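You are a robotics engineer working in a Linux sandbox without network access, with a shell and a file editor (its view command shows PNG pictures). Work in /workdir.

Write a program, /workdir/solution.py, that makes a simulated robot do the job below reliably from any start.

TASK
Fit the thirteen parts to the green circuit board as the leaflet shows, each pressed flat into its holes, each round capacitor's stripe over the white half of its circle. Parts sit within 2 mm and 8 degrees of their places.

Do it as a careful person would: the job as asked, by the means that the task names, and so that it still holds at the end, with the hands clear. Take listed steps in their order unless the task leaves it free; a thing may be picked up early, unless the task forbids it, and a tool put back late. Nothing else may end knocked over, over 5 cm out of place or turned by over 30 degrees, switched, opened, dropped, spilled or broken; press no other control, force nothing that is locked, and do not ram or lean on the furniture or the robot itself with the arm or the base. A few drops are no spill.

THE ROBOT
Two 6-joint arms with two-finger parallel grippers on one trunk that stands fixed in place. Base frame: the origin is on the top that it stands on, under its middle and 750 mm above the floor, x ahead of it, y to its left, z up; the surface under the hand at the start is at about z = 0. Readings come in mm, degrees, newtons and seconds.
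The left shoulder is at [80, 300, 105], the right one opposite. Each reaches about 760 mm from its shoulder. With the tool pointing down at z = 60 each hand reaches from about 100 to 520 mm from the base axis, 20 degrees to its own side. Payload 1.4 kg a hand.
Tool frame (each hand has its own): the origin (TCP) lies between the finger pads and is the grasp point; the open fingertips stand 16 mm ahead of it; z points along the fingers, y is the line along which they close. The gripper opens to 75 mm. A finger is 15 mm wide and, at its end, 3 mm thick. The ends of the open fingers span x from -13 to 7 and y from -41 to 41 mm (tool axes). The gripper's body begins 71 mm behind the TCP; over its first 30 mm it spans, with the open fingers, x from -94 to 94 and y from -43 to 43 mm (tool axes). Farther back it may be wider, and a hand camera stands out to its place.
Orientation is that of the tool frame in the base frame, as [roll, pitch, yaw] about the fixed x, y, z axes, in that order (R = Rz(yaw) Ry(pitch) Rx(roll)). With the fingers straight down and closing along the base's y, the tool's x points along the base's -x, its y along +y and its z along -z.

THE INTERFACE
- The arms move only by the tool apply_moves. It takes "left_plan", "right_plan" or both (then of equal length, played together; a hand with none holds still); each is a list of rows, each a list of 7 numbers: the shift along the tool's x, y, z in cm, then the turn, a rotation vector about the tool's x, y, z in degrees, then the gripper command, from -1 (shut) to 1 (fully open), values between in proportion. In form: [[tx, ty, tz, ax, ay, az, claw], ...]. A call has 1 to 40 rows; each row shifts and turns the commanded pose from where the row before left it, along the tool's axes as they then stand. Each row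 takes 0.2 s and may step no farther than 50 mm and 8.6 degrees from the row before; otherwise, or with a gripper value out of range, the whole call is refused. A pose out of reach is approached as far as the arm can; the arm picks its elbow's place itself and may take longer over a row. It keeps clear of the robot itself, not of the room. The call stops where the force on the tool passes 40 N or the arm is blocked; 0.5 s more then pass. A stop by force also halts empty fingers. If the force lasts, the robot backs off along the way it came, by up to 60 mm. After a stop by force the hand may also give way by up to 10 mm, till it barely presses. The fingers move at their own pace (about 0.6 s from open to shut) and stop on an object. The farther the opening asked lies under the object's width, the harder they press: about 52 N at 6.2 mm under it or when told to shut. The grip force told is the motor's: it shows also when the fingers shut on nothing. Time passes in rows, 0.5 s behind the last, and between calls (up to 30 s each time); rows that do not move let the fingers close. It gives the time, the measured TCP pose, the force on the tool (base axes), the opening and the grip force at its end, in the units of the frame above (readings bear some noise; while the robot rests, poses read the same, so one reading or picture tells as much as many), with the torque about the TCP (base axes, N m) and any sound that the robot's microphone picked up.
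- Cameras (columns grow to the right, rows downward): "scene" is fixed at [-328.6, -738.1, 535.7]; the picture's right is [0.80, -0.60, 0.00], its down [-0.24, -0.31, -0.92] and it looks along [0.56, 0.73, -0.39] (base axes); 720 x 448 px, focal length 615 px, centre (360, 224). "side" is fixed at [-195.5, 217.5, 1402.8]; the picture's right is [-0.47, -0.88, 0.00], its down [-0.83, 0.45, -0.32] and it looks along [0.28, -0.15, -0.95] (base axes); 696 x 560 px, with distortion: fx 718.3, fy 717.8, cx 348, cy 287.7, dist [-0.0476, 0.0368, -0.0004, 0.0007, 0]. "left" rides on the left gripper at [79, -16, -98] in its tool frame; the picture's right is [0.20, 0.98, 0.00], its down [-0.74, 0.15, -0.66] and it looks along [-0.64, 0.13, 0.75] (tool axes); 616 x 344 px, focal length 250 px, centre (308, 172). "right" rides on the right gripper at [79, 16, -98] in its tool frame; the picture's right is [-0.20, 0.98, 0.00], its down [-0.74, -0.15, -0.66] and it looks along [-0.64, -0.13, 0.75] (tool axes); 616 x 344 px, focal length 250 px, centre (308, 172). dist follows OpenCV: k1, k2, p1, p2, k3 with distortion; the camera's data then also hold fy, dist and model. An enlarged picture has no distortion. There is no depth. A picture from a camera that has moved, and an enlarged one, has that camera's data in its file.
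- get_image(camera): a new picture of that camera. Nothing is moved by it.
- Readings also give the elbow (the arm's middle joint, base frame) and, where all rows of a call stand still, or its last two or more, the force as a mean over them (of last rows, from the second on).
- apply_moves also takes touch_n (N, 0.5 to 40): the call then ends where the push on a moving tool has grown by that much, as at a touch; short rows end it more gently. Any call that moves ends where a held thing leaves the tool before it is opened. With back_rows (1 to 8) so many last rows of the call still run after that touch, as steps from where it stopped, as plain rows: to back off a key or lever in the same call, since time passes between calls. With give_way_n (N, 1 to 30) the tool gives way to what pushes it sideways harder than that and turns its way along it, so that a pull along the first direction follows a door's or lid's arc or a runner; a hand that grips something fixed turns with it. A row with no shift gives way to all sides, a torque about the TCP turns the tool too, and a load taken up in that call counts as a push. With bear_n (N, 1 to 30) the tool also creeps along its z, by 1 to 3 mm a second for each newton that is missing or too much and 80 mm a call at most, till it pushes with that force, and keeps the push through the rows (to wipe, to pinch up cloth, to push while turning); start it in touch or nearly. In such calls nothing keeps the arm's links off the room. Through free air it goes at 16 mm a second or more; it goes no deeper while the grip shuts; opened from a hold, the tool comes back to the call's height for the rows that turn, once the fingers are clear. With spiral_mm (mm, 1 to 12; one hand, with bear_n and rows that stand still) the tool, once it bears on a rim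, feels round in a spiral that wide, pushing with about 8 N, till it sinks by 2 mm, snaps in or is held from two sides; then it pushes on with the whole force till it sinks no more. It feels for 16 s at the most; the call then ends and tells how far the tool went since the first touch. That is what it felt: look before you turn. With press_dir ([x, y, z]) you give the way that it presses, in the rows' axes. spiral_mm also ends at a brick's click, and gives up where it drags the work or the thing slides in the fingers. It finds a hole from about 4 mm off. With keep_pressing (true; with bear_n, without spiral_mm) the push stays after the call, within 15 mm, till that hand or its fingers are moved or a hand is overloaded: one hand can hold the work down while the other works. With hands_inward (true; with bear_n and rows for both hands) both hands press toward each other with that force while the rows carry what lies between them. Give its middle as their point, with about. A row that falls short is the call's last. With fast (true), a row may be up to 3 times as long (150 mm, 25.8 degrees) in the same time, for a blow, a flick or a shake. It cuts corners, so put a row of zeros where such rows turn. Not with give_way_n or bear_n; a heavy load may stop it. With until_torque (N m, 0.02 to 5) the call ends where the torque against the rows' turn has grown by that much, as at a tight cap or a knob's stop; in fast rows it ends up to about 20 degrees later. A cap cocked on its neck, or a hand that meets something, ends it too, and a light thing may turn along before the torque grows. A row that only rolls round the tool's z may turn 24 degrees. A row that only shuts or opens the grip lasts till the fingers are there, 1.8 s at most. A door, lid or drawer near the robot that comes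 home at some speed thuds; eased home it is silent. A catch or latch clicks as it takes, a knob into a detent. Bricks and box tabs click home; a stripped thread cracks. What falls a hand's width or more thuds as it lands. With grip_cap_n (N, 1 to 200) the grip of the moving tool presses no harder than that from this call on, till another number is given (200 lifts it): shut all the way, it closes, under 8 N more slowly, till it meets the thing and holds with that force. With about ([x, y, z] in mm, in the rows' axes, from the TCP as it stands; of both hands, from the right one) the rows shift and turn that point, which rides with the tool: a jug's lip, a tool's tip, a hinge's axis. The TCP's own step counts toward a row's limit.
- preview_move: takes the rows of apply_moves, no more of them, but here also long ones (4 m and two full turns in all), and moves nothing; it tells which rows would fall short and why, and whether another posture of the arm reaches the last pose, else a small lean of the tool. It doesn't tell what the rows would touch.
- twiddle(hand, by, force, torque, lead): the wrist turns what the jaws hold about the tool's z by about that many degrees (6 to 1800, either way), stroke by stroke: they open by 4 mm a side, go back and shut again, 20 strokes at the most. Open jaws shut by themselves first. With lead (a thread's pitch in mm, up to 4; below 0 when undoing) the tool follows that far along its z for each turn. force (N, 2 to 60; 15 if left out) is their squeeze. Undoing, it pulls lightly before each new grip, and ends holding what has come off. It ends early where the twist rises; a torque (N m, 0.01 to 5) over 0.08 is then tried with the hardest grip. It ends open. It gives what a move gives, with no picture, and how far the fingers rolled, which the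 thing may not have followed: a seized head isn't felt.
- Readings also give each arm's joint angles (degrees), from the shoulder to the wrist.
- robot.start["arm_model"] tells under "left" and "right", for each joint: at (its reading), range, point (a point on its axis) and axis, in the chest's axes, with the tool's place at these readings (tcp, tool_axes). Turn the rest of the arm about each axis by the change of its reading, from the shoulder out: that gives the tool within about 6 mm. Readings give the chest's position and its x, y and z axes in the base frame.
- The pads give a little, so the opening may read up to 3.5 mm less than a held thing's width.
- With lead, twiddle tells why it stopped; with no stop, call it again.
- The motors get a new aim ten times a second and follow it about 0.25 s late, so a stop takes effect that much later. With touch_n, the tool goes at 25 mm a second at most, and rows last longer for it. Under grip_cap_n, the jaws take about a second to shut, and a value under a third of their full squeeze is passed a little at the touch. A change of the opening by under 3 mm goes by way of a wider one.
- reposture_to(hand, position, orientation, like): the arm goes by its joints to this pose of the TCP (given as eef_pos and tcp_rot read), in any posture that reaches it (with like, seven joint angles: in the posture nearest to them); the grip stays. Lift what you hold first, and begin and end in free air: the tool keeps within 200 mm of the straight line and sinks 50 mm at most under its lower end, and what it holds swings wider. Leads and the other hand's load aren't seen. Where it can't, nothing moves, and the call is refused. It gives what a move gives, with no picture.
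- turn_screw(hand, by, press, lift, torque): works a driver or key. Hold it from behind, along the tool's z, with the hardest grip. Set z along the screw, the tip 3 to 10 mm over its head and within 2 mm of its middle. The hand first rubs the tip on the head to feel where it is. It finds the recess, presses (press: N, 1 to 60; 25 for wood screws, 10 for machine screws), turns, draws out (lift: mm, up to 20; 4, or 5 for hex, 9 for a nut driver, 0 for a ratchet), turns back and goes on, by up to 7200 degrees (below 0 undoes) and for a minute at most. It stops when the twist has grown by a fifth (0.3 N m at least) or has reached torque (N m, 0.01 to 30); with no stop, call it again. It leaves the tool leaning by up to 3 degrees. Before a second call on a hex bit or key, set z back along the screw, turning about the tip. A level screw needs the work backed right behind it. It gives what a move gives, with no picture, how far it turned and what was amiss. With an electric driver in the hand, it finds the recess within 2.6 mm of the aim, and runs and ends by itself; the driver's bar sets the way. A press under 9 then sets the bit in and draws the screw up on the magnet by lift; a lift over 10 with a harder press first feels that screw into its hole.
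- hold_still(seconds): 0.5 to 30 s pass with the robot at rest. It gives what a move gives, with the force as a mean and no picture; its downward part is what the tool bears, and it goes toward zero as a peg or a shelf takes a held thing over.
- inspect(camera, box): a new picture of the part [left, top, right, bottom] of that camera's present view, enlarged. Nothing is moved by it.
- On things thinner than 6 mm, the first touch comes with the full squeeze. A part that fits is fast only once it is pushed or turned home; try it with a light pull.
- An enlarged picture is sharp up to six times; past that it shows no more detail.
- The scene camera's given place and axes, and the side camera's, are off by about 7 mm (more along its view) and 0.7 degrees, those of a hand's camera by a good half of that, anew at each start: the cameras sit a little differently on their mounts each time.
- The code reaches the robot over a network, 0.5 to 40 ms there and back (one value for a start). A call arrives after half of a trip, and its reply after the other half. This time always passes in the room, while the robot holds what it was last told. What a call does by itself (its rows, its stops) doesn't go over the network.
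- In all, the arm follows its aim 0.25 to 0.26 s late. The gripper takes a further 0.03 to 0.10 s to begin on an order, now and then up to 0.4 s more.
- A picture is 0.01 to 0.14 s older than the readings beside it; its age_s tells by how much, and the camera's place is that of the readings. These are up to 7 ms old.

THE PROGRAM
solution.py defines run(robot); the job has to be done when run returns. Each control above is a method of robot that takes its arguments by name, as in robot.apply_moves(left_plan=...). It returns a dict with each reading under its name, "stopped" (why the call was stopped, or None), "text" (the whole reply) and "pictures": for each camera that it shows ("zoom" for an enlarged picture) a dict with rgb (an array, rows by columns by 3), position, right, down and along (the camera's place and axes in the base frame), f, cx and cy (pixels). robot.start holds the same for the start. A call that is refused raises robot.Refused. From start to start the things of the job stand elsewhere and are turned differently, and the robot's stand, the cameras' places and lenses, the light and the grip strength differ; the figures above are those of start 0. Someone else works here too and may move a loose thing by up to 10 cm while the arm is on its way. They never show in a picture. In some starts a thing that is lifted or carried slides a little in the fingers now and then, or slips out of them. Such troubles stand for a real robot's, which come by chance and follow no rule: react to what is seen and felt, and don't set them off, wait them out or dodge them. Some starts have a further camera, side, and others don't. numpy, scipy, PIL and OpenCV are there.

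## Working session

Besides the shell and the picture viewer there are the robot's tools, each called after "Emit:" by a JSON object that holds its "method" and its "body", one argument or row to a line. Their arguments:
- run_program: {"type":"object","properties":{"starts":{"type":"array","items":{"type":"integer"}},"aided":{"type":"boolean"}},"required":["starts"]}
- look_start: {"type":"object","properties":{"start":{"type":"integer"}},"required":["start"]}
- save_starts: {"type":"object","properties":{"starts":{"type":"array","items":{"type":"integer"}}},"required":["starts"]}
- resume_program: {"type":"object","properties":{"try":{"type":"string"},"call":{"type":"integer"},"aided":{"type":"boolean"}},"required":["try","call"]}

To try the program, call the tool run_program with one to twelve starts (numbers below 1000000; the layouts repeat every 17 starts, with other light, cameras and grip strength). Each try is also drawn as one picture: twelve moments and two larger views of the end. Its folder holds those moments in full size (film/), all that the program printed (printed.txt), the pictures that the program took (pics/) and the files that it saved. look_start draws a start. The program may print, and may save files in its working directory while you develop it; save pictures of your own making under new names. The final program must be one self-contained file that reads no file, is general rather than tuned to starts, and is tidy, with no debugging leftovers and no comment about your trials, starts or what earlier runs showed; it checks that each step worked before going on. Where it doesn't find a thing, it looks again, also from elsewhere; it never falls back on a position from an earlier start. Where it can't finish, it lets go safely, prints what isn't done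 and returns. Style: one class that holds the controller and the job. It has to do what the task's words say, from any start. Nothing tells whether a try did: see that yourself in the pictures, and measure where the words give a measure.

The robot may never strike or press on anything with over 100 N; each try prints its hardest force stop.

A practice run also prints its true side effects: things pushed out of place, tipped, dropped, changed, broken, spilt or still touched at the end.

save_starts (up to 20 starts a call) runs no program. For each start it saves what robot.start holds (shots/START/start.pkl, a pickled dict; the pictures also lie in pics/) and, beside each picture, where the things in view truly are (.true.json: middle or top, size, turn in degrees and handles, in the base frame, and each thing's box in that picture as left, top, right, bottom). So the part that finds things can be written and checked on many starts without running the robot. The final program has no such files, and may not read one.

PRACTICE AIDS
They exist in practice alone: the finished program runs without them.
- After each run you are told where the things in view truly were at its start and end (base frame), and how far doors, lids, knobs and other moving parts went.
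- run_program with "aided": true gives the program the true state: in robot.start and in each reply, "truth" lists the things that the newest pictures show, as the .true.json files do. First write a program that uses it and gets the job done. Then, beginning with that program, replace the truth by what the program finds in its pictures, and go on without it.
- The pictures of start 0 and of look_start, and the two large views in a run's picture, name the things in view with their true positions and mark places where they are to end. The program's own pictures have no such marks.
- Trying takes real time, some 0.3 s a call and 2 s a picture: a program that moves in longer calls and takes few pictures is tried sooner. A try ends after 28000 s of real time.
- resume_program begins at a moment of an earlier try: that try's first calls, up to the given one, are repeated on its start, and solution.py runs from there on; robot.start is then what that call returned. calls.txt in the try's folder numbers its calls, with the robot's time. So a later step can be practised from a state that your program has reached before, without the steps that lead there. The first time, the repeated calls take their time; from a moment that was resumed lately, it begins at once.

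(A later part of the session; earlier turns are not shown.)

```bash
cd /workdir && cat src/d_fit.py src/e_search.py
```

```text
# ---------------------------------------------------------------- fitting a model to pictures

def project(view, points):
    """Pixels and depths of points."""
    local = (points - view.camera[:3, 3]) @ view.camera[:3, :3]
    depth = np.maximum(local[..., 2], 1e-3)
    return local[..., :2] / depth[..., None] * view.f + view.centre, depth


def sample(image, pixels):
    pixels = pixels.astype(np.float32)
    return cv2.remap(image, pixels[..., 0], pixels[..., 1], cv2.INTER_LINEAR, borderMode=cv2.BORDER_REPLICATE)


def in_picture(view, pixels, border=2):
    return ((pixels >= border) & (pixels <= np.array(view.rgb.shape[1::-1]) - 1 - border)).all(-1)


def tones(view):
    """The picture as brightness and two colour differences, evened out for its exposure."""
    if view.tones is None:
        root = np.sqrt(view.rgb.astype(np.float32) + 8)
        mix = np.array([[0.3, 0.5, 0.2], [1.0, -1.0, 0.0], [0.5, 0.5, -1.0]], np.float32)
        view.tones = cv2.GaussianBlur(cv2.transform(root / np.median(root[::8, ::8]), mix), (0, 0), 0.9)
    return view.tones


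def seen_edges(model, eye):
    """Points, directions and weights of the edges that show from an eye, in the model's frame."""
    e = model.edges
    ray = eye - e[:, :3]
    one, two = (ray * e[:, 6:9]).sum(1) > 0, (ray * e[:, 9:12]).sum(1) > 0
    weight = np.where(one != two, e[:, 12], e[:, 13] * one)
    k = np.flatnonzero(weight)
    k = k[~hidden(model.body, e[k, :3], eye, -0.05)]
    return e[k, :3], e[k, 3:6], weight[k] * np.linalg.norm(np.cross(e[k, 3:6], unit(ray[k])), axis=1)


def seen_spots(model, eye):
    """Points, seen areas and paints of the face spots that show from an eye."""
    s = model.spots
    facing = (unit(eye - s[:, :3]) * s[:, 3:6]).sum(1)
    k = np.flatnonzero(facing > 0.15)
    k = k[~hidden(model.body, s[k, :3], eye, -0.05)]
    return s[k, :3], s[k, 6] * facing[k], s[k, 7].astype(int)


def unscreened(view, points):
    clear = np.ones(len(points), bool)
    for frame, pack in view.screens:
        back = inv(frame)
        clear &= ~hidden(pack, carry(back, points), carry(back, [view.camera[:3, 3]])[0], 0.6)
    return clear


def trace_edges(model, T, view, slide, reach, thin=1):
    """Look across each of the model's edges, up to reach mm to each side, for steps or white lines in the picture."""
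    points, along, weight = (a[::thin] for a in seen_edges(model, carry(inv(T), [view.camera[:3, 3]])[0]))
    points, along = carry(T, points) + view.camera[:3, :2] @ slide, along @ T[:3, :3].T
    pixels, depth = project(view, points)
    keep = in_picture(view, pixels, 4) & unscreened(view, points)
    if keep.sum() < 6:
        return None
    points, along, weight, pixels, depth = (a[keep] for a in (points, along, weight * thin, pixels, depth))
    across = unit(np.cross(along, points - view.camera[:3, 3]))
    scale = (view.f / depth)[:, None]
    normal = unit(across @ view.camera[:3, :2])
    gain = np.linalg.norm(across @ view.camera[:3, :2], axis=1)
    step = max(reach / 16, 0.7 / scale.mean())
    offsets = step * np.arange(-np.ceil(reach / step) - 2, np.ceil(reach / step) + 3)
    line = pixels[:, None] + (normal * scale)[:, None] * offsets[:, None]
    side = (normal[:, ::-1] * [1, -1] * scale * 0.35)[:, None]
    rows = [sample(tones(view), line + k * side) for k in (-1, 0, 1)]
    mean = (rows[0] + rows[1] + rows[2]) / 3
    if model.line_width:
        lag = max(1, round(max(model.line_width, 2 / scale.mean()) / step))
        light = np.pad(mean[..., 0] + mean[..., 1], ((0, 0), (lag - 1, lag - 1)), "edge")
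        one, two = light[:, lag:-lag] - light[:, :-2 * lag], light[:, lag:-lag] - light[:, 2 * lag:]
        slope = np.maximum(np.minimum(one + two, 5 * np.minimum(one, two)), 0) / 6
    else:
        rise = ((mean[:, 2:] - mean[:, :-2]) ** 2).sum(-1)
        stray = ((rows[2] - rows[0])[:, 1:-1] ** 2).sum(-1) * (step / 0.35) ** 2
        slope = np.sqrt(np.maximum(rise - stray, 0)) / min(1.0, 2 * step * scale.mean() / 3)
    before, peak, after = slope[:, :-2], slope[:, 1:-1], slope[:, 2:]
    strength = np.where((peak > before) & (peak >= after), peak ** 2 / (peak ** 2 + EDGE_STEP ** 2), 0)
    best = np.argsort(-strength, axis=1)[:, :6]
    before, peak, after, strength = (np.take_along_axis(a, best, 1) for a in (before, peak, after, strength))
    offset = offsets[2:-2][best] + step * np.clip((before - after) / (2 * (before + after - 2 * peak) - 1e-9), -0.5, 0.5)
    return Record(points=points, across=across / gain[:, None], weight=weight, offset=offset, strength=strength, pixels=pixels)


EDGE_STEP = 0.035
FINE = ((0.9, 0.3, 0.15), (0.7, 0.15, 0.11))
WIDE = ((3.2, 1.6, 0.9), (2.2, 0.9, 0.5), (1.4, 0.5, 0.3))


def doubts(R, shifts, turns):
    """The covariance of a pose that may shift along and turn about the axes R by these spreads."""
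    R = np.kron(np.eye(2), R[:3, :3])
    return R @ np.diag(np.r_[shifts, turns] ** 2.0) @ R.T


def belief(T, covariance):
    return T, np.linalg.inv(covariance)


def refine(model, T, views, stages, prior=None, slides=None):
    """Pull a model's pose onto the edges in the views.

    Each stage is (reach, first spread, last spread) in mm. The prior is a pose with an information matrix for
    shifts of the model's middle and turns about it. Each view may slide sideways by its own doubt, and the model
    may swell by some percent, as its seen size tells little about its distance.
    """
    slides = np.zeros((len(views), 2)) if slides is None else slides.copy()
    x = np.zeros(7 + slides.size)
    hold = np.repeat([1 / v.doubt ** 2 for v in views], 2)
    for reach, first, last in stages:
        centre = carry(T, [model.middle])[0]
        rows, traces = [], []
        for k, view in enumerate(views):
            trace = trace_edges(model, T, view, slides[k], reach, 2 if reach > 1.5 else 1)
            if trace:
                J = np.zeros((len(trace.points), len(x)))
                J[:, :3], J[:, 3:6] = trace.across, np.radians(np.cross(trace.points - centre, trace.across))
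                J[:, 6 + 2 * k:8 + 2 * k] = trace.across @ view.camera[:3, :2]
                J[:, -1] = (trace.across * (trace.points - centre)).sum(1) / 100
                rows.append(J)
                traces.append(trace)
        if not traces:
            return None
        J = np.concatenate(rows)
        weight, offset, strength = (np.concatenate([getattr(t, n) for t in traces]) for n in ("weight", "offset", "strength"))
        base, pull = np.diag(np.r_[[1e-3] * 3, [3e-4] * 3, hold, model.swell ** -2]), np.r_[np.zeros(6), -hold * slides.ravel(), 0]
        if prior:
            wanted = np.r_[carry(prior[0], [model.middle])[0] - centre, rotvec(prior[0] @ inv(T))]
            base[:6, :6] += prior[1]
            pull[:6] = prior[1] @ wanted
        x[:-1] = 0
        for spread in np.geomspace(first, last, 4):
            match = strength * np.exp(-0.5 * ((offset - (J @ x)[:, None]) / spread) ** 2)
            match *= (weight / (match.sum(1) + 0.3) / (4 * spread ** 2))[:, None]
            information = base + (J.T * match.sum(1)) @ J
            x = np.linalg.solve(information, pull + J.T @ (match * offset).sum(1))
        T = shift(centre + x[:3]) @ turn(x[3:6]) @ shift(-centre) @ T
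        slides += x[6:-1].reshape(-1, 2)
    support = (strength * np.exp(-0.5 * ((offset - (J @ x)[:, None]) / max(last, 0.16)) ** 2)).max(1)
    return Record(pose=T, slides=slides, swell=x[-1], support=support @ weight / weight.sum(), length=weight.sum(),
                  evidence=(support - 0.36) @ weight, spread=np.linalg.inv(information)[:6, :6])


# ---------------------------------------------------------------- searching for a model's pose

def ramp(x, low, high):
    return np.clip((x - low) / (high - low), 0, 1)


def grey_tint(rgb):
    """The tint that a camera gives to grey things."""
    pixels = rgb[::4, ::4].reshape(-1, 3) + 3.0
    tints = pixels / pixels.mean(1, keepdims=True)
    return np.median(tints[np.ptp(tints, axis=1) < 0.35], axis=0)


def paint_odds(rgb, white, level):
    """For each paint, how much each pixel's colour speaks for it, from -1 to 1.

    white is the bench's tint in this camera, level its brightness in this picture.
    """
    hue, tint, value = cv2.split(cv2.cvtColor((rgb.astype(np.float32) + 3) / white.astype(np.float32), cv2.COLOR_RGB2HSV))
    bright = value / level

    def coloured(middle, half, least, full):
        return ramp(np.abs(wrap(hue - middle)), half + 10, half) * ramp(tint, least, full)

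    grey = ramp(tint, 0.42, 0.25)
    glare = ramp(rgb.min(-1), 200, 235)
    odds = {"dark": grey * (1.7 * ramp(bright, 0.9, 0.4) + 0.3) - 1,
            "metal": grey * (1 + 0.3 * ramp(bright, 1.1, 1.4)) - 1,
            "light": grey * (0.4 + 0.6 * ramp(bright, 0.4, 0.8) + 0.6 * ramp(bright, 1.0, 1.4)) - 1,
            "yellow": np.maximum(2 * coloured(52, 14, 0.1, 0.3), 1.2 * glare) - 1,
            "blue": 2 * coloured(208, 12, 0.2, 0.4) - 1,
            "green": 2 * coloured(132, 25, 0.12, 0.3) - 1,
            "cream": np.maximum(2 * coloured(50, 16, 0.1, 0.22), glare) - 1,
            "copper": 2 * coloured(20, 12, 0.2, 0.4) - 1,
            "red": 2 * coloured(358, 10, 0.3, 0.5) - 1}
    return np.stack([odds[name] for name in PAINTS], -1).astype(np.float32)


def close_up(view, centre, half, grain=0.25):
    """A square cut from a view, aimed at a point and so many mm to the pixel there."""
    eye = view.camera[:3, 3]
    along = unit(centre - eye)
    right = unit(np.cross(view.camera[:3, 1], along))
    size = 2 * int(half / grain)
    cut = Record(camera=pose(np.stack([right, np.cross(along, right), along], 1), eye),
                 f=np.linalg.norm(centre - eye) / grain, centre=np.full(2, size / 2 - 0.5))
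    lens = [np.array([[v.f, 0, v.centre[0]], [0, v.f, v.centre[1]], [0, 0, 1]]) for v in (view, cut)]
    warp = lens[0] @ view.camera[:3, :3].T @ cut.camera[:3, :3] @ np.linalg.inv(lens[1])
    flags = cv2.INTER_LINEAR | cv2.WARP_INVERSE_MAP
    cut.rgb, cut.tones = (cv2.warpPerspective(a, warp, (size, size), flags=flags, borderMode=cv2.BORDER_REPLICATE)
                          for a in (view.rgb, tones(view)))
    steps = np.linspace(-half, half, 48)
    grid = centre + (steps[:, None, None] * cut.camera[:3, 1] + steps[:, None] * right).reshape(-1, 3)
    valid = (in_picture(view, project(view, grid)[0]) & unscreened(view, grid)).reshape(48, 48).astype(np.uint8)
    cut.valid = cv2.resize(cv2.erode(valid, np.ones((3, 3))), (size, size), interpolation=cv2.INTER_NEAREST).astype(np.float32)
    return cut


def cue_maps(view, centre, half):
    """Coarse maps of edge directions and of paints around a point."""
    cut = close_up(view, centre, half)
    gx, gy = (cv2.Sobel(cut.tones, cv2.CV_32F, *d, scale=0.25) for d in ((1, 0), (0, 1)))
    field = np.dstack([(gx * gx - gy * gy).sum(-1), 2 * (gx * gy).sum(-1)])
    field *= (cut.valid / (np.linalg.norm(field, axis=-1) + 2 * EDGE_STEP ** 2))[..., None]
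    size = (len(field) // 2,) * 2
    field, rgb, valid = (cv2.resize(a, size, interpolation=cv2.INTER_AREA) for a in (field, cut.rgb, cut.valid))
    value = (rgb / view.white).max(-1)
    grey = (valid > 0.5) & ((rgb / view.white).min(-1) > 0.8 * value)
    level = np.percentile(value[grey], 65) if grey.sum() > 50 else np.median(value)
    paints = paint_odds(rgb, view.white, level) * valid[..., None]
    lines = []
    for blur in (3.2, 1.6):
        spread = cv2.GaussianBlur(field, (0, 0), blur) * (1.7 * blur)
        spread /= np.maximum(np.linalg.norm(spread, axis=-1, keepdims=True), 1)
        lines.append(np.dstack([spread, valid]))
    return Record(camera=cut.camera, f=cut.f / 2, centre=np.full(2, size[0] / 2 - 0.5), size=size[0], lines=lines,
                  paints=paints, soft_paints=cv2.blur(paints, (5, 5)))


def spiral_directions(count):
    k = np.arange(count) + 0.5
    z, a = 1 - 2 * k / count, k * np.pi * (3 - 5 ** 0.5)
    return np.c_[np.sqrt(1 - z * z) * np.cos(a), np.sqrt(1 - z * z) * np.sin(a), z]


OUTLOOKS = spiral_directions(140).astype(np.float32)
PAINT_WORTH = 0.12


def sketches(model):
    """For each way to look at a model, a few points that stand for its edges and faces."""
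    if model.sketches is None:
        def spread(weight, count):
            return np.searchsorted(np.cumsum(weight), (np.arange(count) + 0.5) * weight.sum() / count)

        rows = []
        for outlook in OUTLOOKS:
            points, along, weight = seen_edges(model, model.middle + 170 * outlook)
            spots, area, paint = seen_spots(model, model.middle + 170 * outlook)
            e, s = spread(weight, 48), spread(area, 32)
            rows.append((np.r_[points[e] - model.middle, spots[s] - model.middle, along[e]].T, weight.sum(), area.sum(), paint[s]))
        columns = [np.array(c) for c in zip(*rows)]
        model.sketches = Record(points=columns[0].astype(np.float32), length=columns[1], area=columns[2], paint=columns[3])
    return model.sketches


def rough_scores(model, turns, middles, maps, level):
    """How well many poses of a model, given by their turns and middles, fit the coarse maps."""
    sketch = sketches(model)
    total = np.zeros(len(turns))
    for m in maps:
        R = (m.camera[:3, :3].T @ turns).astype(np.float32)
        t = ((middles - m.camera[:3, 3]) @ m.camera[:3, :3]).astype(np.float32)
        outlook = np.argmin(np.einsum("ni,nij->nj", t, R) @ OUTLOOKS.T, axis=1)
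        local = R @ sketch.points[outlook]
        points = local[:, :, :80] + t[:, :, None]
        pixels = np.clip(points[:, :2] * (np.float32(m.f) / points[:, 2:]) + np.float32(m.size / 2), 0, m.size - 1).astype(np.int32)
        index = pixels[:, 1] * m.size + pixels[:, 0]
        dx, dy = local[:, 0, 80:], local[:, 1, 80:]
        line = m.lines[level].reshape(-1, 3).take(index[:, :48], axis=0)
        fit = (line[..., 0] * (dy * dy - dx * dx) - 2 * line[..., 1] * dx * dy) / (dx * dx + dy * dy + 1e-3) - 0.25 * line[..., 2]
        paint = m.soft_paints.ravel().take(index[:, 48:] * len(PAINTS) + sketch.paint[outlook])
        total += fit.mean(1) * sketch.length[outlook] + PAINT_WORTH * paint.mean(1) * sketch.area[outlook]
    return total


def climb(model, turns, middles, maps, rng, keep=6, swing=12.0):
    """Improve the best of many trial poses by random steps; gives the best few that differ, and their scores."""
    scores = rough_scores(model, turns, middles, maps, 0)
    for count, level, size in ((40, 0, 1.0), (30, 0, 0.7), (20, 1, 0.45), (12, 1, 0.3), (keep, 1, 0.0)):
        order, chosen = np.argsort(-scores)[:400], []
        while len(order) and len(chosen) < count:
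            k = order[0]
            chosen.append(k)
            near = angle_between(turns[order], turns[k]) < 1.2 * swing
            order = order[~(near & (np.linalg.norm(middles[order] - middles[k], axis=1) < 4))]
        turns, middles, scores = turns[chosen], middles[chosen], scores[chosen]
        if size:
            steps = rng.normal(size=(len(chosen), 28, 6)) * size * rng.uniform(0.2, 1, (len(chosen), 28, 1))
            steps[:, 0] = 0
            turns = (rot(steps[..., 3:] * swing) @ turns[:, None]).reshape(-1, 3, 3)
            middles = (steps[..., :3] * 3 + middles[:, None]).reshape(-1, 3)
            scores = rough_scores(model, turns, middles, maps, level)
    return pose(turns, middles - turns @ model.middle), scores


def best_slide(model, T, view, cues, doubt):
    """The sideways shift at which a model fits a view's coarse maps best."""
    steps = np.linspace(-3, 3, 21) * doubt
    grid = np.stack(np.meshgrid(steps, steps), -1).reshape(-1, 2)
    middles = carry(T, [model.middle]) + grid @ view.camera[:3, :2].T
    scores = rough_scores(model, np.tile(T[:3, :3], (len(grid), 1, 1)), middles, [cues], 1)
    return grid[np.argmax(scores - 1.5 * ((grid / doubt) ** 2).sum(1))]


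def paint_score(model, fit, maps):
    """The colours' evidence for a fitted pose, and the area that it rests on."""
    total = seen = 0.0
    for m, slide in zip(maps, fit.slides):
        spots, area, paint = seen_spots(model, carry(inv(fit.pose), [m.camera[:3, 3]])[0])
        pixels = project(m, carry(fit.pose, spots) + m.camera[:3, :2] @ slide)[0]
        x, y = np.clip(np.round(pixels), 0, m.size - 1).astype(int).T
        total += m.paints[y, x, paint] @ (area * np.where(paint == PAINTS.index("red"), 4, 1))
        seen += m.lines[0][y, x, 2] @ area
    return total, max(seen, 1.0)


def polish(model, T, views, maps, stages, prior=None, slides=None):
    if slides is None:
        slides = np.array([best_slide(model, T, view, cues, view.doubt) for view, cues in zip(views, maps)])
    fit = refine(model, T, views, stages, prior, slides)
    if fit:
        total, seen = paint_score(model, fit, maps)
        fit.colour, fit.score = total / seen, fit.evidence + PAINT_WORTH * total
    return fit


def best_fit(fits):
    return max(filter(None, fits), key=lambda fit: fit.score, default=None)


def settle_twins(kind, fit, views, maps):
    """Try the poses in which a part's body looks alike, and keep the best; its lead tells how clear that is."""
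    model = kind.model
    poses = fit.pose @ kind.twins
    if kind.round:
        scores = rough_scores(model, poses[:, :3, :3], carry(poses, [model.middle])[:, 0], maps, 1).reshape(2, -1)
        peaks = (scores >= np.roll(scores, 1, 1)) & (scores >= np.roll(scores, -1, 1))
        poses = poses.reshape(2, -1, 4, 4)[np.arange(2)[:, None], np.argsort(np.where(peaks, -scores, 1e9))[:, :3]].reshape(-1, 4, 4)
    fits = [fit] + [polish(model, T, views, maps, WIDE[2:] + FINE[:1], slides=fit.slides) for T in poses]
    best = best_fit(fits)
    rival = best_fit(f for f in fits if f and angle_between(f.pose, best.pose @ kind.symmetries).min() > 25)
    lead = best.score - (rival.score if rival else 0)
    best = polish(model, best.pose, views, maps, FINE, slides=best.slides)
    if best:
        best.lead = lead
    return best


def rough_poses(kind, maps, centre, floor, rng, doubt=4.0, count=2400):
    """Likely poses of a part that lies about a point, most of them at rest on a floor of that height."""
    rests = kind.rests[rng.integers(len(kind.rests), size=count)]
    middles = centre + doubt * rng.normal(size=(count, 3))
    middles[:, 2] = floor + carry(rests, [kind.model.middle])[:, 0, 2]
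    turns = axis_rot(2, rng.uniform(0, 360, count)) @ rests[:, :3, :3]
    askew = count // 3
    turns[:askew] = rot(22 * rng.normal(size=(askew, 3))) @ turns[:askew]
    middles[:askew, 2] += rng.uniform(0, 10, askew)
    return climb(kind.model, turns, middles, maps, rng)


def find_pose(kind, views, maps, poses):
    fit = best_fit(polish(kind.model, T, views, maps, WIDE[1:] + FINE[:1]) for T in poses)
    return fit and settle_twins(kind, fit, views, maps)


def convincing(fit):
    return bool(fit) and fit.support > 0.5 and fit.colour > 0.1


def follow_part(kind, view, P, covariance, search):
    """The best fit of a part in one view, near a pose P that is known with a covariance."""
    model, prior = kind.model, belief(P, covariance)
    maps = [cue_maps(view, carry(P, [model.middle])[0], model.radius + search + 3)]
    slid = shift(view.camera[:3, :2] @ best_slide(model, P, view, maps[0], search / 3)) @ P
    starts = ((P, FINE[:1] + FINE), (P, WIDE + FINE), (slid, WIDE[1:] + FINE))
    fits = [polish(model, T, [view], maps, stages, prior, np.zeros((1, 2))) for T, stages in starts]
    for fit in filter(None, fits):
        change = np.r_[(carry(fit.pose, [model.middle]) - carry(P, [model.middle]))[0], rotvec(fit.pose @ inv(P))]
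        fit.score -= 0.5 * change @ prior[1] @ change
    return best_fit(fits)
```

```bash
cd /workdir && cat src/f_board.py src/g_space.py src/h_errors.py
```

```text
# ---------------------------------------------------------------- the board

# The leaflet's steps in their order: a kind of part and its place, in the frame of the board's top face.
STEPS = (("terminal", 100, 26), ("inlet", -98, -24), ("varistor", -64, 22), ("film capacitor", -94, 22),
         ("coil", 90, -6), ("choke", -62, -24), ("small capacitor", 61, -6), ("small capacitor", 61, -34),
         ("small capacitor", 90, -34), ("transformer", 23, 0), ("large capacitor", -22, -24),
         ("silver heat sink", -24, 27), ("black heat sink", 62, 31))
BOARD_HALF, BOARD_HEIGHT = (108.0, 48.0), 22.0
CIRCLES = {"coil": 7.2, "small capacitor": 7.0, "large capacitor": 13.1}


def rectangle(half_x, half_y):
    return np.array([(-half_x, -half_y), (half_x, -half_y), (half_x, half_y), (-half_x, half_y)], float)


def arc(radius, start=0.0, end=360.0):
    a = np.radians(np.linspace(start, end, round(radius ** 0.6 * (end - start) / 40) + 1))
    return radius * np.c_[np.cos(a), np.sin(a)]


def board_lines():
    """The white lines on the board, as pairs of end points."""
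    strokes = []
    for name, u, v in STEPS:
        size, places = KINDS[name][:2]
        if name == "coil":
            own = [arc(CIRCLES[name])]
        elif name in CIRCLES:
            own, places = [arc(CIRCLES[name], -84, 84)], places[1:]
        else:
            own = [rectangle(size[0] / 2 + 0.5, size[1] / 2 + (1.5 if "sink" in name else 0.5))[[0, 1, 2, 3, 0]]]
        strokes += [stroke + (u, v) for stroke in own + [arc(1.4) + place for place in places]]
    ends = np.concatenate([np.stack([stroke[:-1], stroke[1:]], 1) for stroke in strokes])
    return np.pad(ends, ((0, 0), (0, 0), (0, 1)))


def board_model():
    lines = board_lines()
    return Record(edges=np.concatenate([mark(*ends, UP) for ends in lines]), middle=np.zeros(3), lines=lines, line_width=0.8, swell=1e-3,
                  body=bundle([faces_of(corners(*BOARD_HALF, (-1.6, -0.1)))]))


def flatten(view, frame, half, grain, image=None):
    """A view's picture as it lies on the plane z = 0 of a frame: columns along x, rows along y."""
    back = inv(view.camera) @ frame
    lens = np.array([[view.f, 0, view.centre[0]], [0, view.f, view.centre[1]], [0, 0, 1]])
    grid = np.array([[grain, 0, grain / 2 - half[0]], [0, grain, grain / 2 - half[1]], [0, 0, 1]])
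    plane = back[:3, [0, 1, 3]] @ grid
    size = round(2 * half[0] / grain), round(2 * half[1] / grain)
    flat = cv2.warpPerspective(view.rgb if image is None else image, lens @ plane, size, flags=cv2.INTER_LINEAR | cv2.WARP_INVERSE_MAP)
    flat[plane[2, 0] * np.arange(size[0]) + plane[2, 1] * np.arange(size[1])[:, None] + plane[2, 2] < 20] = 0
    return flat


def green_of(rgb):
    red, green, blue = np.moveaxis(rgb.astype(np.float32) + 4, -1, 0)
    return (green > 1.25 * red) & (green > 1.05 * blue)


def board_candidates(view):
    """Rough poses of the large green patches in a view."""
    frame, half, grain = shift(300, 100, BOARD_HEIGHT), (300, 700), 3.0
    green = cv2.morphologyEx(green_of(flatten(view, frame, half, grain)).astype(np.uint8), cv2.MORPH_CLOSE, np.ones((5, 5)))
    poses = []
    for outline in cv2.findContours(green, cv2.RETR_EXTERNAL, cv2.CHAIN_APPROX_SIMPLE)[0]:
        if 5000 < cv2.contourArea(outline) * grain ** 2 < 45000:
            centre, sides, angle = cv2.minAreaRect(outline)
            place = frame @ shift(*((np.array(centre) + 0.5) * grain - half), 0)
            poses += [place @ turn(0, 0, angle + 90 * (sides[1] > sides[0]) + flip) for flip in (0, 180)]
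    return poses


def match_print(model, view, guess, reach):
    """The pose near a guess at which the board's print best covers the white lines on green in a view."""
    grain, half = 1.5, np.array([114, 54])
    drawing = np.zeros(8 * half[::-1], np.uint8)
    cv2.polylines(drawing, np.round((model.lines[..., :2] + half) * 4).astype(np.int32), False, 255, 2)
    drawing = cv2.resize(drawing, None, fx=1 / 6, fy=1 / 6, interpolation=cv2.INTER_AREA)

    def lines(image):
        return cv2.GaussianBlur(np.minimum(cv2.morphologyEx(image, cv2.MORPH_TOPHAT, np.ones((5, 5))), 50).astype(np.float32), (0, 0), 1.1)

    pattern = lines(drawing)
    pattern -= cv2.GaussianBlur(pattern, (0, 0), 4)
    smooth = cv2.GaussianBlur(view.rgb, (0, 0), max(0.3, 0.4 * grain * view.f / distance(view.camera, guess)))
    toward = unit(view.camera[:3, 3] - guess[:3, 3]) * distance(view.camera, guess)
    best = (-np.inf, guess)
    for scale in (-0.05, 0.0, 0.05):
        for angle in np.arange(-3, 4) * 2.5:
            frame = shift(scale * toward) @ guess @ turn(0, 0, angle)
            flat = flatten(view, frame, half + reach, grain, smooth)
            near_green = cv2.blur(green_of(flat).astype(np.float32), (7, 7)) > 0.2
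            _, score, _, at = cv2.minMaxLoc(cv2.matchTemplate(lines(flat[..., 0]) * near_green, pattern, cv2.TM_CCORR))
            best = max(best, (score, frame @ shift(*(np.array(at) * grain - reach), 0)), key=lambda pair: pair[0])
    return best[1]


FAR = ((7.0, 3.5, 2.0), (4.5, 2.2, 1.2))


def locate_board(model, view, guess, reach):
    """The board's pose as a view shows it, from a guess that may be off by reach mm."""
    rough = match_print(model, view, guess, reach)
    loose = np.diag(1 / np.array([15.0, 15, 15, 4, 4, 4]) ** 2)
    blur = max(0.15, 0.35 * distance(view.camera, guess) / view.f)
    return refine(model, rough, [view], FAR + WIDE + ((1.5, 2 * blur, blur),) * 2, (rough, loose))


# ---------------------------------------------------------------- room for the arms

def block(frame, x, y, z, is_round=False):
    """An obstacle: a box, or a cylinder along z, over spans in a frame."""
    points = corners(x, y, z)
    return Record(pose=frame @ shift(points.mean(0)), half=np.ptp(points, axis=0) / 2, round=is_round)


def gaps(balls, blocks, horizon=40.0):
    """The least distance of each set of balls (..., n, 4) from the blocks, up to a horizon."""
    flat = balls.reshape(-1, 4).astype(np.float32)
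    least = np.full(len(flat), horizon, np.float32)
    for b in blocks:
        centre, reach = b.pose[:3, 3].astype(np.float32), (np.abs(b.pose[:3, :3]) @ b.half + horizon).astype(np.float32)
        k = np.flatnonzero(np.abs(flat[:, 2] - centre[2]) - flat[:, 3] < reach[2])
        for axis in (1, 0):
            k = k[np.abs(flat[k, axis] - centre[axis]) - flat[k, 3] < reach[axis]]
        local = np.abs((flat[k, :3] - centre) @ b.pose[:3, :3].astype(np.float32))
        if b.round:
            local[:, 0], local[:, 1] = np.hypot(local[:, 0], local[:, 1]), -1e3
        out = local - b.half
        outside = np.linalg.norm(np.maximum(out, 0), axis=1) + np.minimum(out.max(1), 0)
        least[k] = np.minimum(least[k], outside - flat[k, 3])
    return least.reshape(balls.shape[:-1]).min(-1)


def place_balls(T, balls):
    centres = carry(T, balls[:, :3])
    return np.concatenate([centres, np.broadcast_to(balls[:, 3:], centres.shape[:-1] + (1,))], -1)


def ball_gaps(one, two):
    """The least distance between two sets of balls."""
    a, b = one.astype(np.float32), two.astype(np.float32)
    apart = a[..., :3] @ np.swapaxes(-2 * b[..., :3], -1, -2)
    apart += (a[..., :3] ** 2).sum(-1)[..., :, None]
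    apart += (b[..., :3] ** 2).sum(-1)[..., None, :]
    np.sqrt(np.abs(apart, out=apart), out=apart)
    apart -= b[..., None, :, 3]
    return (apart.min(-1) - a[..., 3]).min(-1)


@lru_cache(maxsize=None)
def finger_skin(width):
    """Points all over the fingers, densest at their tips, as balls without size."""
    rows = []
    for z in (16, 13, 10, 6.5, 3, -1, -6, -12, -18, -24, -31, -38, -45, -52):
        low, high, inner, outer = (np.interp(-z, -FINGER[:, 0], FINGER[:, k]) for k in range(1, 5))
        for x in np.linspace(low, high, int((high - low) / (4 + 0.2 * (16 - z))) + 2):
            rows += [(x, side * (width / 2 + y), z, 0.0) for side in (-1, 1) for y in (inner, outer)]
    return np.array(rows)


def finger_balls(width):
    """A few balls that cover the fingers."""
    cover = ((0, 1, 11, 8), (-7, 2, 0, 14), (-6, 5, -18, 15), (-26, 5, -20, 14), (-8, 10, -44, 19), (-38, 10, -44, 21), (-74, 12, -58, 21))
    return np.array([(x, side * (width / 2 + y), z, r) for side in (-1, 1) for x, y, z, r in cover])


@lru_cache(maxsize=None)
def hand_balls(hand):
    """Balls that cover the gripper's body, its camera and the wrist, in the tool frame."""
    camera = camera_mount(hand)[:3, 3] + (6, 0, -5)
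    balls = [(x, y, -80, 20) for x in (-76, -44, -11) for y in (-26, 0, 26)]
    balls += [(-44, 0, z, r) for z, r in ((-105, 36), (-135, 36), (-166, 44))] + [(*camera, 22)]
    return np.array(balls + [(*(camera + t * ((-44, 0, -135) - camera)), 15) for t in (0.22, 0.42, 0.62)], float)


UPPER_BALLS = ((0.35, 46), (0.6, 44), (0.8, 48))
FORE_BALLS = ((0, 0, 58), (32, 34, 58), (72, 58, 56), (125, 60, 46), (170, 60, 44), (210, 60, 42), (245, 60, 46))
WRIST_BALLS = ((-38, 22, 46), (0, 62, 42))
LINKS = len(UPPER_BALLS + FORE_BALLS + WRIST_BALLS)


def arm_balls(hand, foot, q, tool_balls):
    """Balls that cover an arm, first its links and then its hand, at joint angles."""
    T, points, axes = chain(hand, q)
    shoulder, elbow, pitch, wrist = (points[..., k, :] for k in (1, 2, 3, 4))
    fore = axis_rot(2, -SIDE[hand] * q[..., 0]) @ axis_rot(1, q[..., 1] + q[..., 2] - 90)
    links = [(shoulder + t * (elbow - shoulder), r) for t, r in UPPER_BALLS]
    links += [(elbow + along * fore[..., 0] + up * fore[..., 2], r) for along, up, r in FORE_BALLS]
    links += [(wrist + along * unit(wrist - pitch) + up * SIDE[hand] * axes[..., 4, :], r) for along, up, r in WRIST_BALLS]
    centres = carry(foot, np.stack([centre for centre, _ in links], -2))
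    radii = np.broadcast_to([[r] for _, r in links], centres.shape[:-1] + (1,))
    return np.concatenate([np.concatenate([centres, radii], -1), place_balls(foot @ T, tool_balls)], -2)


def stand_blocks():
    """The bench, the trunk and the arms' feet."""
    blocks = [block(np.eye(4), 2000, 2000, (-200, 0)), block(np.eye(4), 54, 54, (0, 55), True),
              block(shift(7, 0, 80) @ turn(0, -26, 0), 35, 35, (-40, 700), True)]
    for hand in HANDS:
        foot = shift(BASE_X, SIDE[hand] * BASE_Y, 0)
        blocks += [block(foot, 44, 104, (0, 5)), block(foot, 48, 48, (0, 140), True)]
    return blocks


def guard_blocks():
    """Roughly the room round the trunk and the arms' feet that the robot keeps its hands out of."""
    blocks = [block(shift(-13, 0, 0), 68, 68, (0, 72), True)]
    for hand in HANDS:
        foot = shift(BASE_X, SIDE[hand] * BASE_Y, 0)
        blocks += [block(foot, 40, 119, (0, 57)), block(foot, 76, 76, (0, 130), True)]
    return blocks


def joint_path(hand, corners_q, pace=1.0):
    """Joint angles along straight joint moves, in steps that fit a row."""
    path = []
    for a, b in zip(corners_q, corners_q[1:]):
        T = forward(hand, np.linspace(a, b, 13))
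        strides = np.maximum(distance(T[:-1], T[1:]) / 42, angle_between(T[:-1], T[1:]) / 7.5)
        path.append(np.linspace(a, b, int(12 * strides.max() / pace) + 2)[1:])
    return np.concatenate(path)


# ---------------------------------------------------------------- how the arms differ from their readings

# An arm's errors, as usual values and spreads. For each joint: its offset, its bend under the arm's weight, its bend
# under the motor's pull, its play toward that pull and its play toward the weight. Then the camera's mount and the arm's foot.
USUAL_ERRORS = np.r_[np.zeros(6), 0, 0.05, 0.05, 0.33, 0.39, 0.25, 0.16, 0.08, 0.04, 0.09, 0.13, 0.14,
                     0.08, np.zeros(5), 0, 0.22, 0.05, 0.13, 0.12, 0.07, np.zeros(6), 0, 0, -1.0, 0, -0.9, 0]
ERROR_SPREAD = np.r_[0.3, 0.4, 0.5, 2.0, 1.2, 2.4, 0.01, 0.02, 0.07, 0.1, 0.2, 0.35, 0.08, 0.04, 0.02, 0.04, 0.08, 0.07,
                     0.04, 0.04, 0.03, 0.02, 0.05, 0.04, 0.01, 0.12, 0.06, 0.05, 0.05, 0.12,
                     3.0, 3.0, 4.0, 0.3, 0.3, 0.2, 9.0, 1.5, 1.5, 0.1, 0.45, 0.01]


def error_causes(hand, q, trail):
    """What each of a joint's five errors grows with; trail is the reading less the command."""
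    torque = gravity_torque(hand, q)
    trail = np.clip(trail + np.zeros_like(torque), -4, 4)
    return np.stack([np.ones_like(torque), torque, trail, np.clip(trail / 0.15, -1, 1), np.tanh(torque / 0.1)], -2)


def arm_model(hand, errors):
    """An arm as its errors make it."""
    base = shift(BASE_X, SIDE[hand] * BASE_Y, 0)
    return Record(errors=errors, joints=errors[:30].reshape(5, 6), mount=camera_mount(hand) @ twist(errors[30:36]),
                  foot=base @ twist(errors[36:]) @ inv(base))


def friction_lag(hand, q):
    """How far each moving joint usually trails its command."""
    return np.array([0.3, 0.2, 0.2, 0.9, 0.9, 0.9]) + np.array([0, 0.15, 0.18, 0, 0, 0]) * np.abs(gravity_torque(hand, q))


def sighting(view, fit):
    """What one view of the board tells about the camera's pose."""
    back = np.kron(np.eye(2), view.camera[:3, :3].T)
    spread = 2 * back @ fit.spread @ back.T + np.diag([0.35] * 3 + [0.1] * 3) ** 2
    return Record(hand=view.hand, q=view.q, causes=error_causes(view.hand, view.q, view.trail), seen=inv(view.camera) @ fit.pose,
                  weights=np.linalg.inv(np.linalg.cholesky(spread)))


def fit_errors(sightings, board, errors):
    """The level board's pose and both arms' errors that best explain the sightings."""
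    count = len(USUAL_ERRORS)
    spread = np.r_[100, 100, 0.5, 20, ERROR_SPREAD, ERROR_SPREAD]
    usual = np.r_[board[:2, 3], BOARD_HEIGHT, np.degrees(np.arctan2(board[1, 0], board[0, 0])), USUAL_ERRORS, USUAL_ERRORS]
    x = np.r_[usual[:4], errors["left"], errors["right"]]

    def misfit(hand, own, values):
        arm = arm_model(hand, values[4:])
        camera = arm.foot @ forward(hand, own.q + (own.causes * arm.joints).sum(1)) @ arm.mount
        seen = inv(camera) @ shift(values[:3]) @ turn(0, 0, values[3])
        return np.einsum("nij,nj->ni", own.weights, np.c_[seen[:, :3, 3] - own.seen[:, :3, 3], rotvec(seen @ inv(own.seen))]).ravel()

    for tolerance in (30.0, 8.0, 3.0, 3.0):
        information, pull = np.diag(spread ** -2.0), (usual - x) / spread ** 2
        for k, hand in enumerate(HANDS):
            seen_by = [s for s in sightings if s.hand == hand]
            if seen_by:
                own = Record(**{name: np.array([getattr(s, name) for s in seen_by]) for name in ("q", "causes", "seen", "weights")})
                columns = np.r_[0:4, 4 + k * count:4 + (k + 1) * count]
                left = misfit(hand, own, x[columns])
                J = np.array([misfit(hand, own, x[columns] + step) - left for step in 0.01 * np.eye(len(columns))]) / 0.01
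                trust = 1 / (1 + (left / tolerance) ** 2)
                information[np.ix_(columns, columns)] += (J * trust) @ J.T
                pull[columns] -= J @ (trust * left)
        x += np.linalg.solve(information, pull)
    return shift(x[:3]) @ turn(0, 0, x[3]), dict(zip(HANDS, x[4:].reshape(2, -1)))
```

```bash
cd /workdir && cat src/i_grasps.py src/j_bench.py src/n_calibrate.py
```

```text
# ---------------------------------------------------------------- grasps, as tool poses in a part's frame

TIP = FINGER[0, 0]
TIP_MIDDLE = FINGER[0, 1:3].mean()


def grasp_width(kind, G):
    return np.full(G.shape[:-2], kind.size[0]) if kind.round else kind.size[np.argmax(np.abs(G[..., :3, 1]), -1)]


def grasps(kind, P, lean):
    """The grasps of a part at the pose P in which the tool leans by so many degrees at most."""
    up = P[2, :3]
    azimuths = np.degrees(np.arctan2(up[1], up[0])) + np.arange(0, 360, 15) if kind.round else np.arange(0, 360, 90)
    R = (axis_rot(2, azimuths - 90)[:, None] @ TOOL_DOWN @ axis_rot(1, np.arange(-180, 180, 10))).reshape(-1, 3, 3)
    R = R[(R[:, :, 2] @ up < -np.cos(np.radians(lean))) & (np.abs(R[:, :, 1] @ up) < (0.3 if kind.round else 0.55))]
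    k, side, depth = (a.ravel() for a in np.meshgrid(np.arange(len(R)), np.arange(-14, 15, 2.0), (7, 8.5, 10, 11.5, 13, 16, 20)))
    near = ((kind.body - kind.centre) @ R)[..., 2].min(1)
    G = pose(R[k], kind.centre + np.einsum("nij,nj->ni", R[k], np.c_[side - TIP_MIDDLE, 0 * side, near[k] + depth - TIP]))
    return G[(np.abs(G[:, 2, 2]) < 0.7) | (np.abs(side) <= 4 + depth * np.abs(G[:, 2, 0]))]


def pad_cover(kind, G):
    """The area (mm2) by which a finger's pad lies on the part, and how far that area's middle is off the part's axis."""
    steps = (np.arange(12) + 0.5) / 12
    across = unit(np.cross(G[:, :3, 1], UP))
    breadth = np.full(len(G), 5.0) if kind.round else np.abs(across) @ kind.size
    a, z = (m.ravel() for m in np.meshgrid(steps - 0.5, steps * kind.size[2]))
    spots = (across * breadth[:, None])[:, None] * a[:, None] + UP * z[:, None]
    x, _, z = np.moveaxis((spots - G[:, None, :3, 3]) @ G[:, :3, :3], -1, 0)
    inside = np.minimum.reduce([TIP - z, z + 8, FINGER[0, 2] - x, (x - np.interp(-z, -FINGER[:, 0], FINGER[:, 1])) * 0.7])
    under = ramp(inside, -0.5, 2.0)
    return under.mean(1) * breadth * kind.size[2] * (2 if kind.round else 1), under @ a * breadth / np.maximum(under.sum(1), 1e-6)


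def shortfall(value, least, good):
    """A cost that is 0 from a good value on, 1 at the least value and endless below it."""
    return np.where(value < least, np.inf, ramp(value, good, least) ** 2)


def hold_cost(kind, G):
    """How poorly grasps hold a part."""
    area, off = np.concatenate([pad_cover(kind, some) for some in batches(G, 500)], axis=1)
    return 3 * shortfall(area, 16, 12 * kind.size.prod() ** (1 / 3) - 90) + (off / (1.5 if kind.round else 7)) ** 2


def squared(kind, grip):
    """A part's pose in the tool frame once the pads have centred it and laid themselves flat on it."""
    R = grip[:3, :3]
    normal = unit(R[:, :2] @ R[1, :2]) if kind.round else R[:, np.argmax(np.abs(R[1]))]
    centre = carry(grip, [kind.centre])[0]
    R = rot(np.degrees(np.arcsin(np.cross(normal * np.sign(normal[1]), (0, 1, 0))))) @ R
    return pose(R, centre * (1, 0, 1) - R @ kind.centre)


def part_block(kind, T):
    half = kind.size / 2
    return block(T, half[0], half[1], (0, kind.size[2]), kind.round)


def skin_gaps(T, widths, blocks):
    """How far the fingers, at each pose and opening, stay from the blocks."""
    least, widths = np.empty(len(T)), np.round(widths + np.zeros(len(T)))
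    for width in np.unique(widths):
        least[widths == width] = np.concatenate([gaps(place_balls(some, finger_skin(width)), blocks, 12.0) for some in batches(T[widths == width], 500)])
    return least


def hand_gaps(one, one_width, two, two_width, D):
    """The gap between two grippers' fingers and that between their bodies, with the second at poses D in the first's frame."""
    least = []
    for width, other, T in ((one_width, two_width, D), (two_width, one_width, inv(D))):
        pack, skin = finger_screen(round(float(width))), finger_skin(round(float(other)))
        points = carry(T, skin[skin[:, 2] > -25, :3]).reshape(-1, 3).T.astype(np.float32)
        heights = [(planes[:, :3] @ points + planes[:, 3:]).max(0) for planes in np.split(pack.planes, pack.first[1:])]
        least.append(np.min(heights, axis=0).reshape(len(D), -1).min(1))
    rear = [finger_balls(width)[finger_balls(width)[:, 2] < -30] for width in (one_width, two_width)]
    bodies = ball_gaps(np.r_[hand_balls(one), rear[0]], place_balls(D, np.r_[hand_balls(two), rear[1]]))
    return np.minimum(*least), bodies


def varied(G, cost, count):
    """The cheapest grasps that differ from each other by more than a small shift along the fingers."""
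    order, chosen = np.argsort(cost)[:np.isfinite(cost).sum()], []
    while len(order) and len(chosen) < count:
        chosen.append(order[0])
        apart = carry(inv(G[order[0]]), G[order, :3, 3]) / (1.0, 1.0, 4.0)
        order = order[(np.linalg.norm(apart, axis=1) > 1.5) | (angle_between(G[order], G[order[0]]) > 12)]
    return np.array(chosen, int)


def unrolled(kind, P, former):
    """The turn about its own axis that takes a round part's frame from P back to its former roll."""
    return turn(0, 0, rotvec(inv(P) @ former)[2] * kind.round)


def seating(kind, seat, P, eye):
    """What one view tells about a held part that is pushed against its seat; only its distance from the eye is unsure."""
    E = inv(seat) @ P
    ray = unit(E[:3, 3] - carry(inv(seat), [eye])[0])
    off = carry(E, kind.tips) - kind.tips
    depths = np.linspace(-4, 4, 81)
    moved = off + depths[:, None, None] * ray
    stray, height = np.linalg.norm(moved[..., :2].mean(1), axis=-1), moved[..., 2].mean(1)
    tilt = np.degrees(np.arccos(min(E[2, 2], 1.0)))
    return Record(home=((stray < 0.5) & (np.abs(height) < 0.6)).any() and tilt < 5, entered=((stray < 0.7) & (height < 4.0)).any(),
                  deep=((stray < 0.7) & (height < 2.0)).any(),
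                  to_surface=seat[:3, :3] @ ray * np.clip((PIN_LENGTH - off[:, 2].min()) / ray[2], -3, 3),
                  off=off.mean(0), ray=ray, turn=rotvec(E))


# ---------------------------------------------------------------- a map of the bench

CELL = 3.0


def fixture_blocks(board):
    """The two foam plates beside the board, its holder, and the four tabs that fix that to the bench."""
    base = board @ shift(0, 0, -board[2, 3])
    plates = [block(base @ shift(u, 0, 0), 83, 94, (0, 14)) for u in (-245, 245)]
    tabs = [block(base @ shift(u, v, 0), 13, 7, (0, 2.5)) for u, v in rectangle(109, 70)]
    return plates + [block(base, 123.5, 63.5, (0, board[2, 3]))] + tabs


def bench_cells(board):
    """The middles of the map's cells: rows along x, columns along y."""
    x, y = np.meshgrid(np.arange(-45, 560, CELL), board[1, 3] + np.arange(-600, 600, CELL), indexing="ij")
    return np.dstack([x, y, 0 * x])


def covered(b, points, margin=0.0):
    """Which points lie over or under a block that stands upright."""
    return (np.abs((points - b.pose[:3, 3]) @ b.pose[:3, :2]) < b.half[:2] + margin).all(-1)


def block_screen(b):
    points = lathe([(b.half[0], -b.half[2]), (b.half[0], b.half[2])], sides=10) if b.round else corners(*b.half)
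    return b.pose, bundle([faces_of(points)])


def sight_weights(view, cells, screens):
    """The pixels at which a view shows the cells, and how much it counts for each."""
    pixels, depth = project(view, cells)
    eye = view.camera[:3, 3]
    rays, arms = cells - eye, view.arms[:, :3] - eye
    weight = ramp(-unit(rays)[..., 2], 0.35, 0.85) * ramp(np.linalg.norm(rays, axis=-1), 800, 350)
    shown = in_picture(view, pixels, 3) & (depth > 40) & (weight > 0)
    along = unit(rays[shown]) @ arms.T
    shown[shown] = ((along < 0) | ((arms ** 2).sum(1) - along ** 2 > view.arms[:, 3] ** 2)).all(1)
    for grow, some in ((3.0, view.screens), (0.5, screens)):
        for frame, pack in some:
            back = inv(frame)
            shown[shown] = ~hidden(pack, carry(back, cells[shown]), carry(back, [eye])[0], grow)
    return pixels, weight * shown


def chart_bench(views, cells, fixtures):
    """For each cell: how surely something lies on the bench or the plate there, how pale that is, and whether it was seen."""
    on_plate = covered(fixtures[0], cells) | covered(fixtures[1], cells)
    points = cells + UP * (3 + 14 * on_plate[..., None])
    screens = [block_screen(b) for b in fixtures]
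    odd, pale, total = np.zeros((3, *on_plate.shape))
    for view in views:
        pixels, weight = sight_weights(view, points, screens)
        slopes = np.sqrt(sum((cv2.Sobel(tones(view), cv2.CV_32F, *d, scale=0.125) ** 2).sum(-1) for d in ((1, 0), (0, 1))))
        rough, shade = sample(cv2.blur(slopes, (3, 3)), pixels), sample(tones(view), pixels)
        light, tint = shade[..., 0], shade[..., 1:] / shade[..., :1]
        for floor in (on_plate, ~on_plate):
            usual = floor & (weight > 0) & (cells[..., 0] < 380) & (rough < 0.02)
            if usual.sum() > 150:
                change, level = tint - np.median(tint[usual], axis=0), light / np.median(light[usual])
                cream = ramp(level, 1.05, 1.15) * ramp(change[..., 1], 0.015, 0.035) * ramp(change[..., 1], 0.14, 0.1)
                signs = ramp(np.linalg.norm(change, axis=-1), 0.04, 0.08), ramp(rough / light, 0.02, 0.04), ramp(level, 0.72, 0.6)
                odd += weight * floor * np.maximum.reduce([*signs, cream])
                pale += weight * floor * cream
                total += weight * floor
    odd = cv2.GaussianBlur((odd + 0.02) / (total + 0.02), (0, 0), 0.7)
    core = cv2.blur(ramp(odd, 0.4, 0.7), (21, 21)) > 0.96
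    large = cv2.dilate(core.astype(np.uint8), np.ones((21, 21))) > 0
    small = (odd > 0.6) & (total > 0.03) & ~(cv2.dilate(core.astype(np.uint8), np.ones((25, 25))) > 0)
    return Record(cells=cells, odd=odd, pale=pale / (total + 0.02), large=large & (total > 0.03), small=small)


def wall_block(x, y, leaning):
    """What stands on the bench from x on: a card that leans back, or low things."""
    return block(shift(x, 0, 0) @ turn(0, 18 * leaning, 0), (0, 300), y, (0, 300 if leaning else 85))


def back_blocks(chart):
    """Blocks over the large things at the back of the bench."""
    x, y = chart.cells[:, 0, 0], chart.cells[0, :, 1]
    taken = (chart.large | (x > 540)[:, None]) & (x > 360)[:, None]
    front = np.argmax(taken, axis=0)
    behind = np.minimum(front + np.arange(2, 10)[:, None], len(x) - 1)
    leaning = cv2.blur(np.take_along_axis(chart.pale, behind, 0), (15, 1)).mean(0) > 0.25
    blocks, first = [], 0
    for k in range(1, len(y) + 1):
        if k == len(y) or leaning[k] != leaning[first] or np.ptp(front[first:k + 1]) > 2 + (k - first < 10) * 12:
            ends = y[first] - (CELL if first else 1000), y[k - 1] + (CELL if k < len(y) else 1000)
            blocks.append(wall_block(x[front[first:k].min()] + CELL, ends, leaning[first]))
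            first = k
    return blocks


def blob_depths(chart):
    """How deep each cell lies inside a small thing."""
    return CELL * (cv2.distanceTransform(chart.small.astype(np.uint8), cv2.DIST_L2, 5) - 0.5)


def blob_blocks(chart):
    """Blocks over the small things on a chart."""
    blocks = []
    for outline in cv2.findContours((blob_depths(chart) > 8).astype(np.uint8), cv2.RETR_EXTERNAL, cv2.CHAIN_APPROX_SIMPLE)[0]:
        middle, sides, angle = cv2.minAreaRect(outline[:, 0, ::-1])
        frame = shift(chart.cells[0, 0] + CELL * np.r_[middle, 0]) @ turn(0, 0, angle)
        blocks.append(block(frame, *(CELL * np.array(sides) / 2 + 7), (0, 30)))
    return blocks


def footprint(kind, P, cells, margin):
    """Which cells lie under a part, or within a margin of that."""
    outline = (carry(P, np.r_[kind.body, kind.tips])[:, :2] - cells[0, 0, :2]) / CELL
    mask = np.zeros(cells.shape[:2], np.uint8)
    cv2.fillConvexPoly(mask, cv2.convexHull(np.round(outline[:, ::-1]).astype(np.int32)), 1)
    return cv2.dilate(mask, np.ones((3, 3)), iterations=round(margin / CELL)) > 0

    # ------------------------------------------------------------ finding the board, and the arms' errors by it

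    def withdraw(self):
        """Bring both hands back from where they start."""
        for hand in HANDS:
            back = inverse(hand, pose(TOOL_DOWN, [250, self.reading(hand)[1, 3], 140]))[0]
            self.follow(hand, [back])
            self.rest(hand)

    def sight_board(self, hand, guess, reach):
        """Look at the board and keep what that tells; False if it doesn't show."""
        view = self.look(hand, guess[:3, 3], 150 + reach)
        fit = locate_board(self.print_model, view, guess, reach)
        if fit and fit.support > 0.45 and fit.length > 250:
            self.sightings.append(sighting(view, fit))
            self.board = fit.pose if self.board is None else self.board
            return True
        return False

    def learn_errors(self):
        self.board, errors = fit_errors(self.sightings, self.board, {hand: self.arm[hand].errors for hand in HANDS})
        self.arm = {hand: arm_model(hand, errors[hand]) for hand in HANDS}

    def find_board(self):
        for y in (150, 400, -150, 0, 280, -350, 550):
            hand = "left" if y > 0 else "right"
            q, eyes = self.viewpoints(hand, corners(60, 150, 0.0) + (270, y, 0), 260, 360, (55, 90), 6000)
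            if len(q):
                self.rest(OTHER[hand])
                self.travel(hand, q[np.argmax(eyes[:, 2])])
                if any(self.sight_board(hand, guess, 45) for guess in board_candidates(self.look(hand))):
                    return self.learn_errors()
        raise Trouble("the board was not found")

    def calibrate(self, hand, count=20):
        """Look at the board from many different postures."""
        self.rest(OTHER[hand])
        points = carry(self.board, [(u, v, 0) for _, u, v in STEPS])
        q = self.viewpoints(hand, points, 150, 520, (28, 90), 16000, 24.0)[0]
        spaced, apart, todo = q / (15, 20, 25, 30, 30, 45), np.full(len(q), 1e9), []
        for _ in range(min(count, len(q))):
            k = np.argmax(apart)
            apart = np.minimum(apart, np.linalg.norm(spaced - spaced[k], axis=1))
            todo.append(q[k])
        for _ in self.tour(hand, todo):
            seen = sum(s.hand == hand for s in self.sightings)
            if self.sight_board(hand, self.board, 50 if seen < 3 else 18) and (seen < 4 or seen % 4 == 0):
                self.learn_errors()
        self.learn_errors()
        if sum(s.hand == hand for s in self.sightings) < 5:
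            raise Trouble(f"the {hand} camera saw too little of the board")
```

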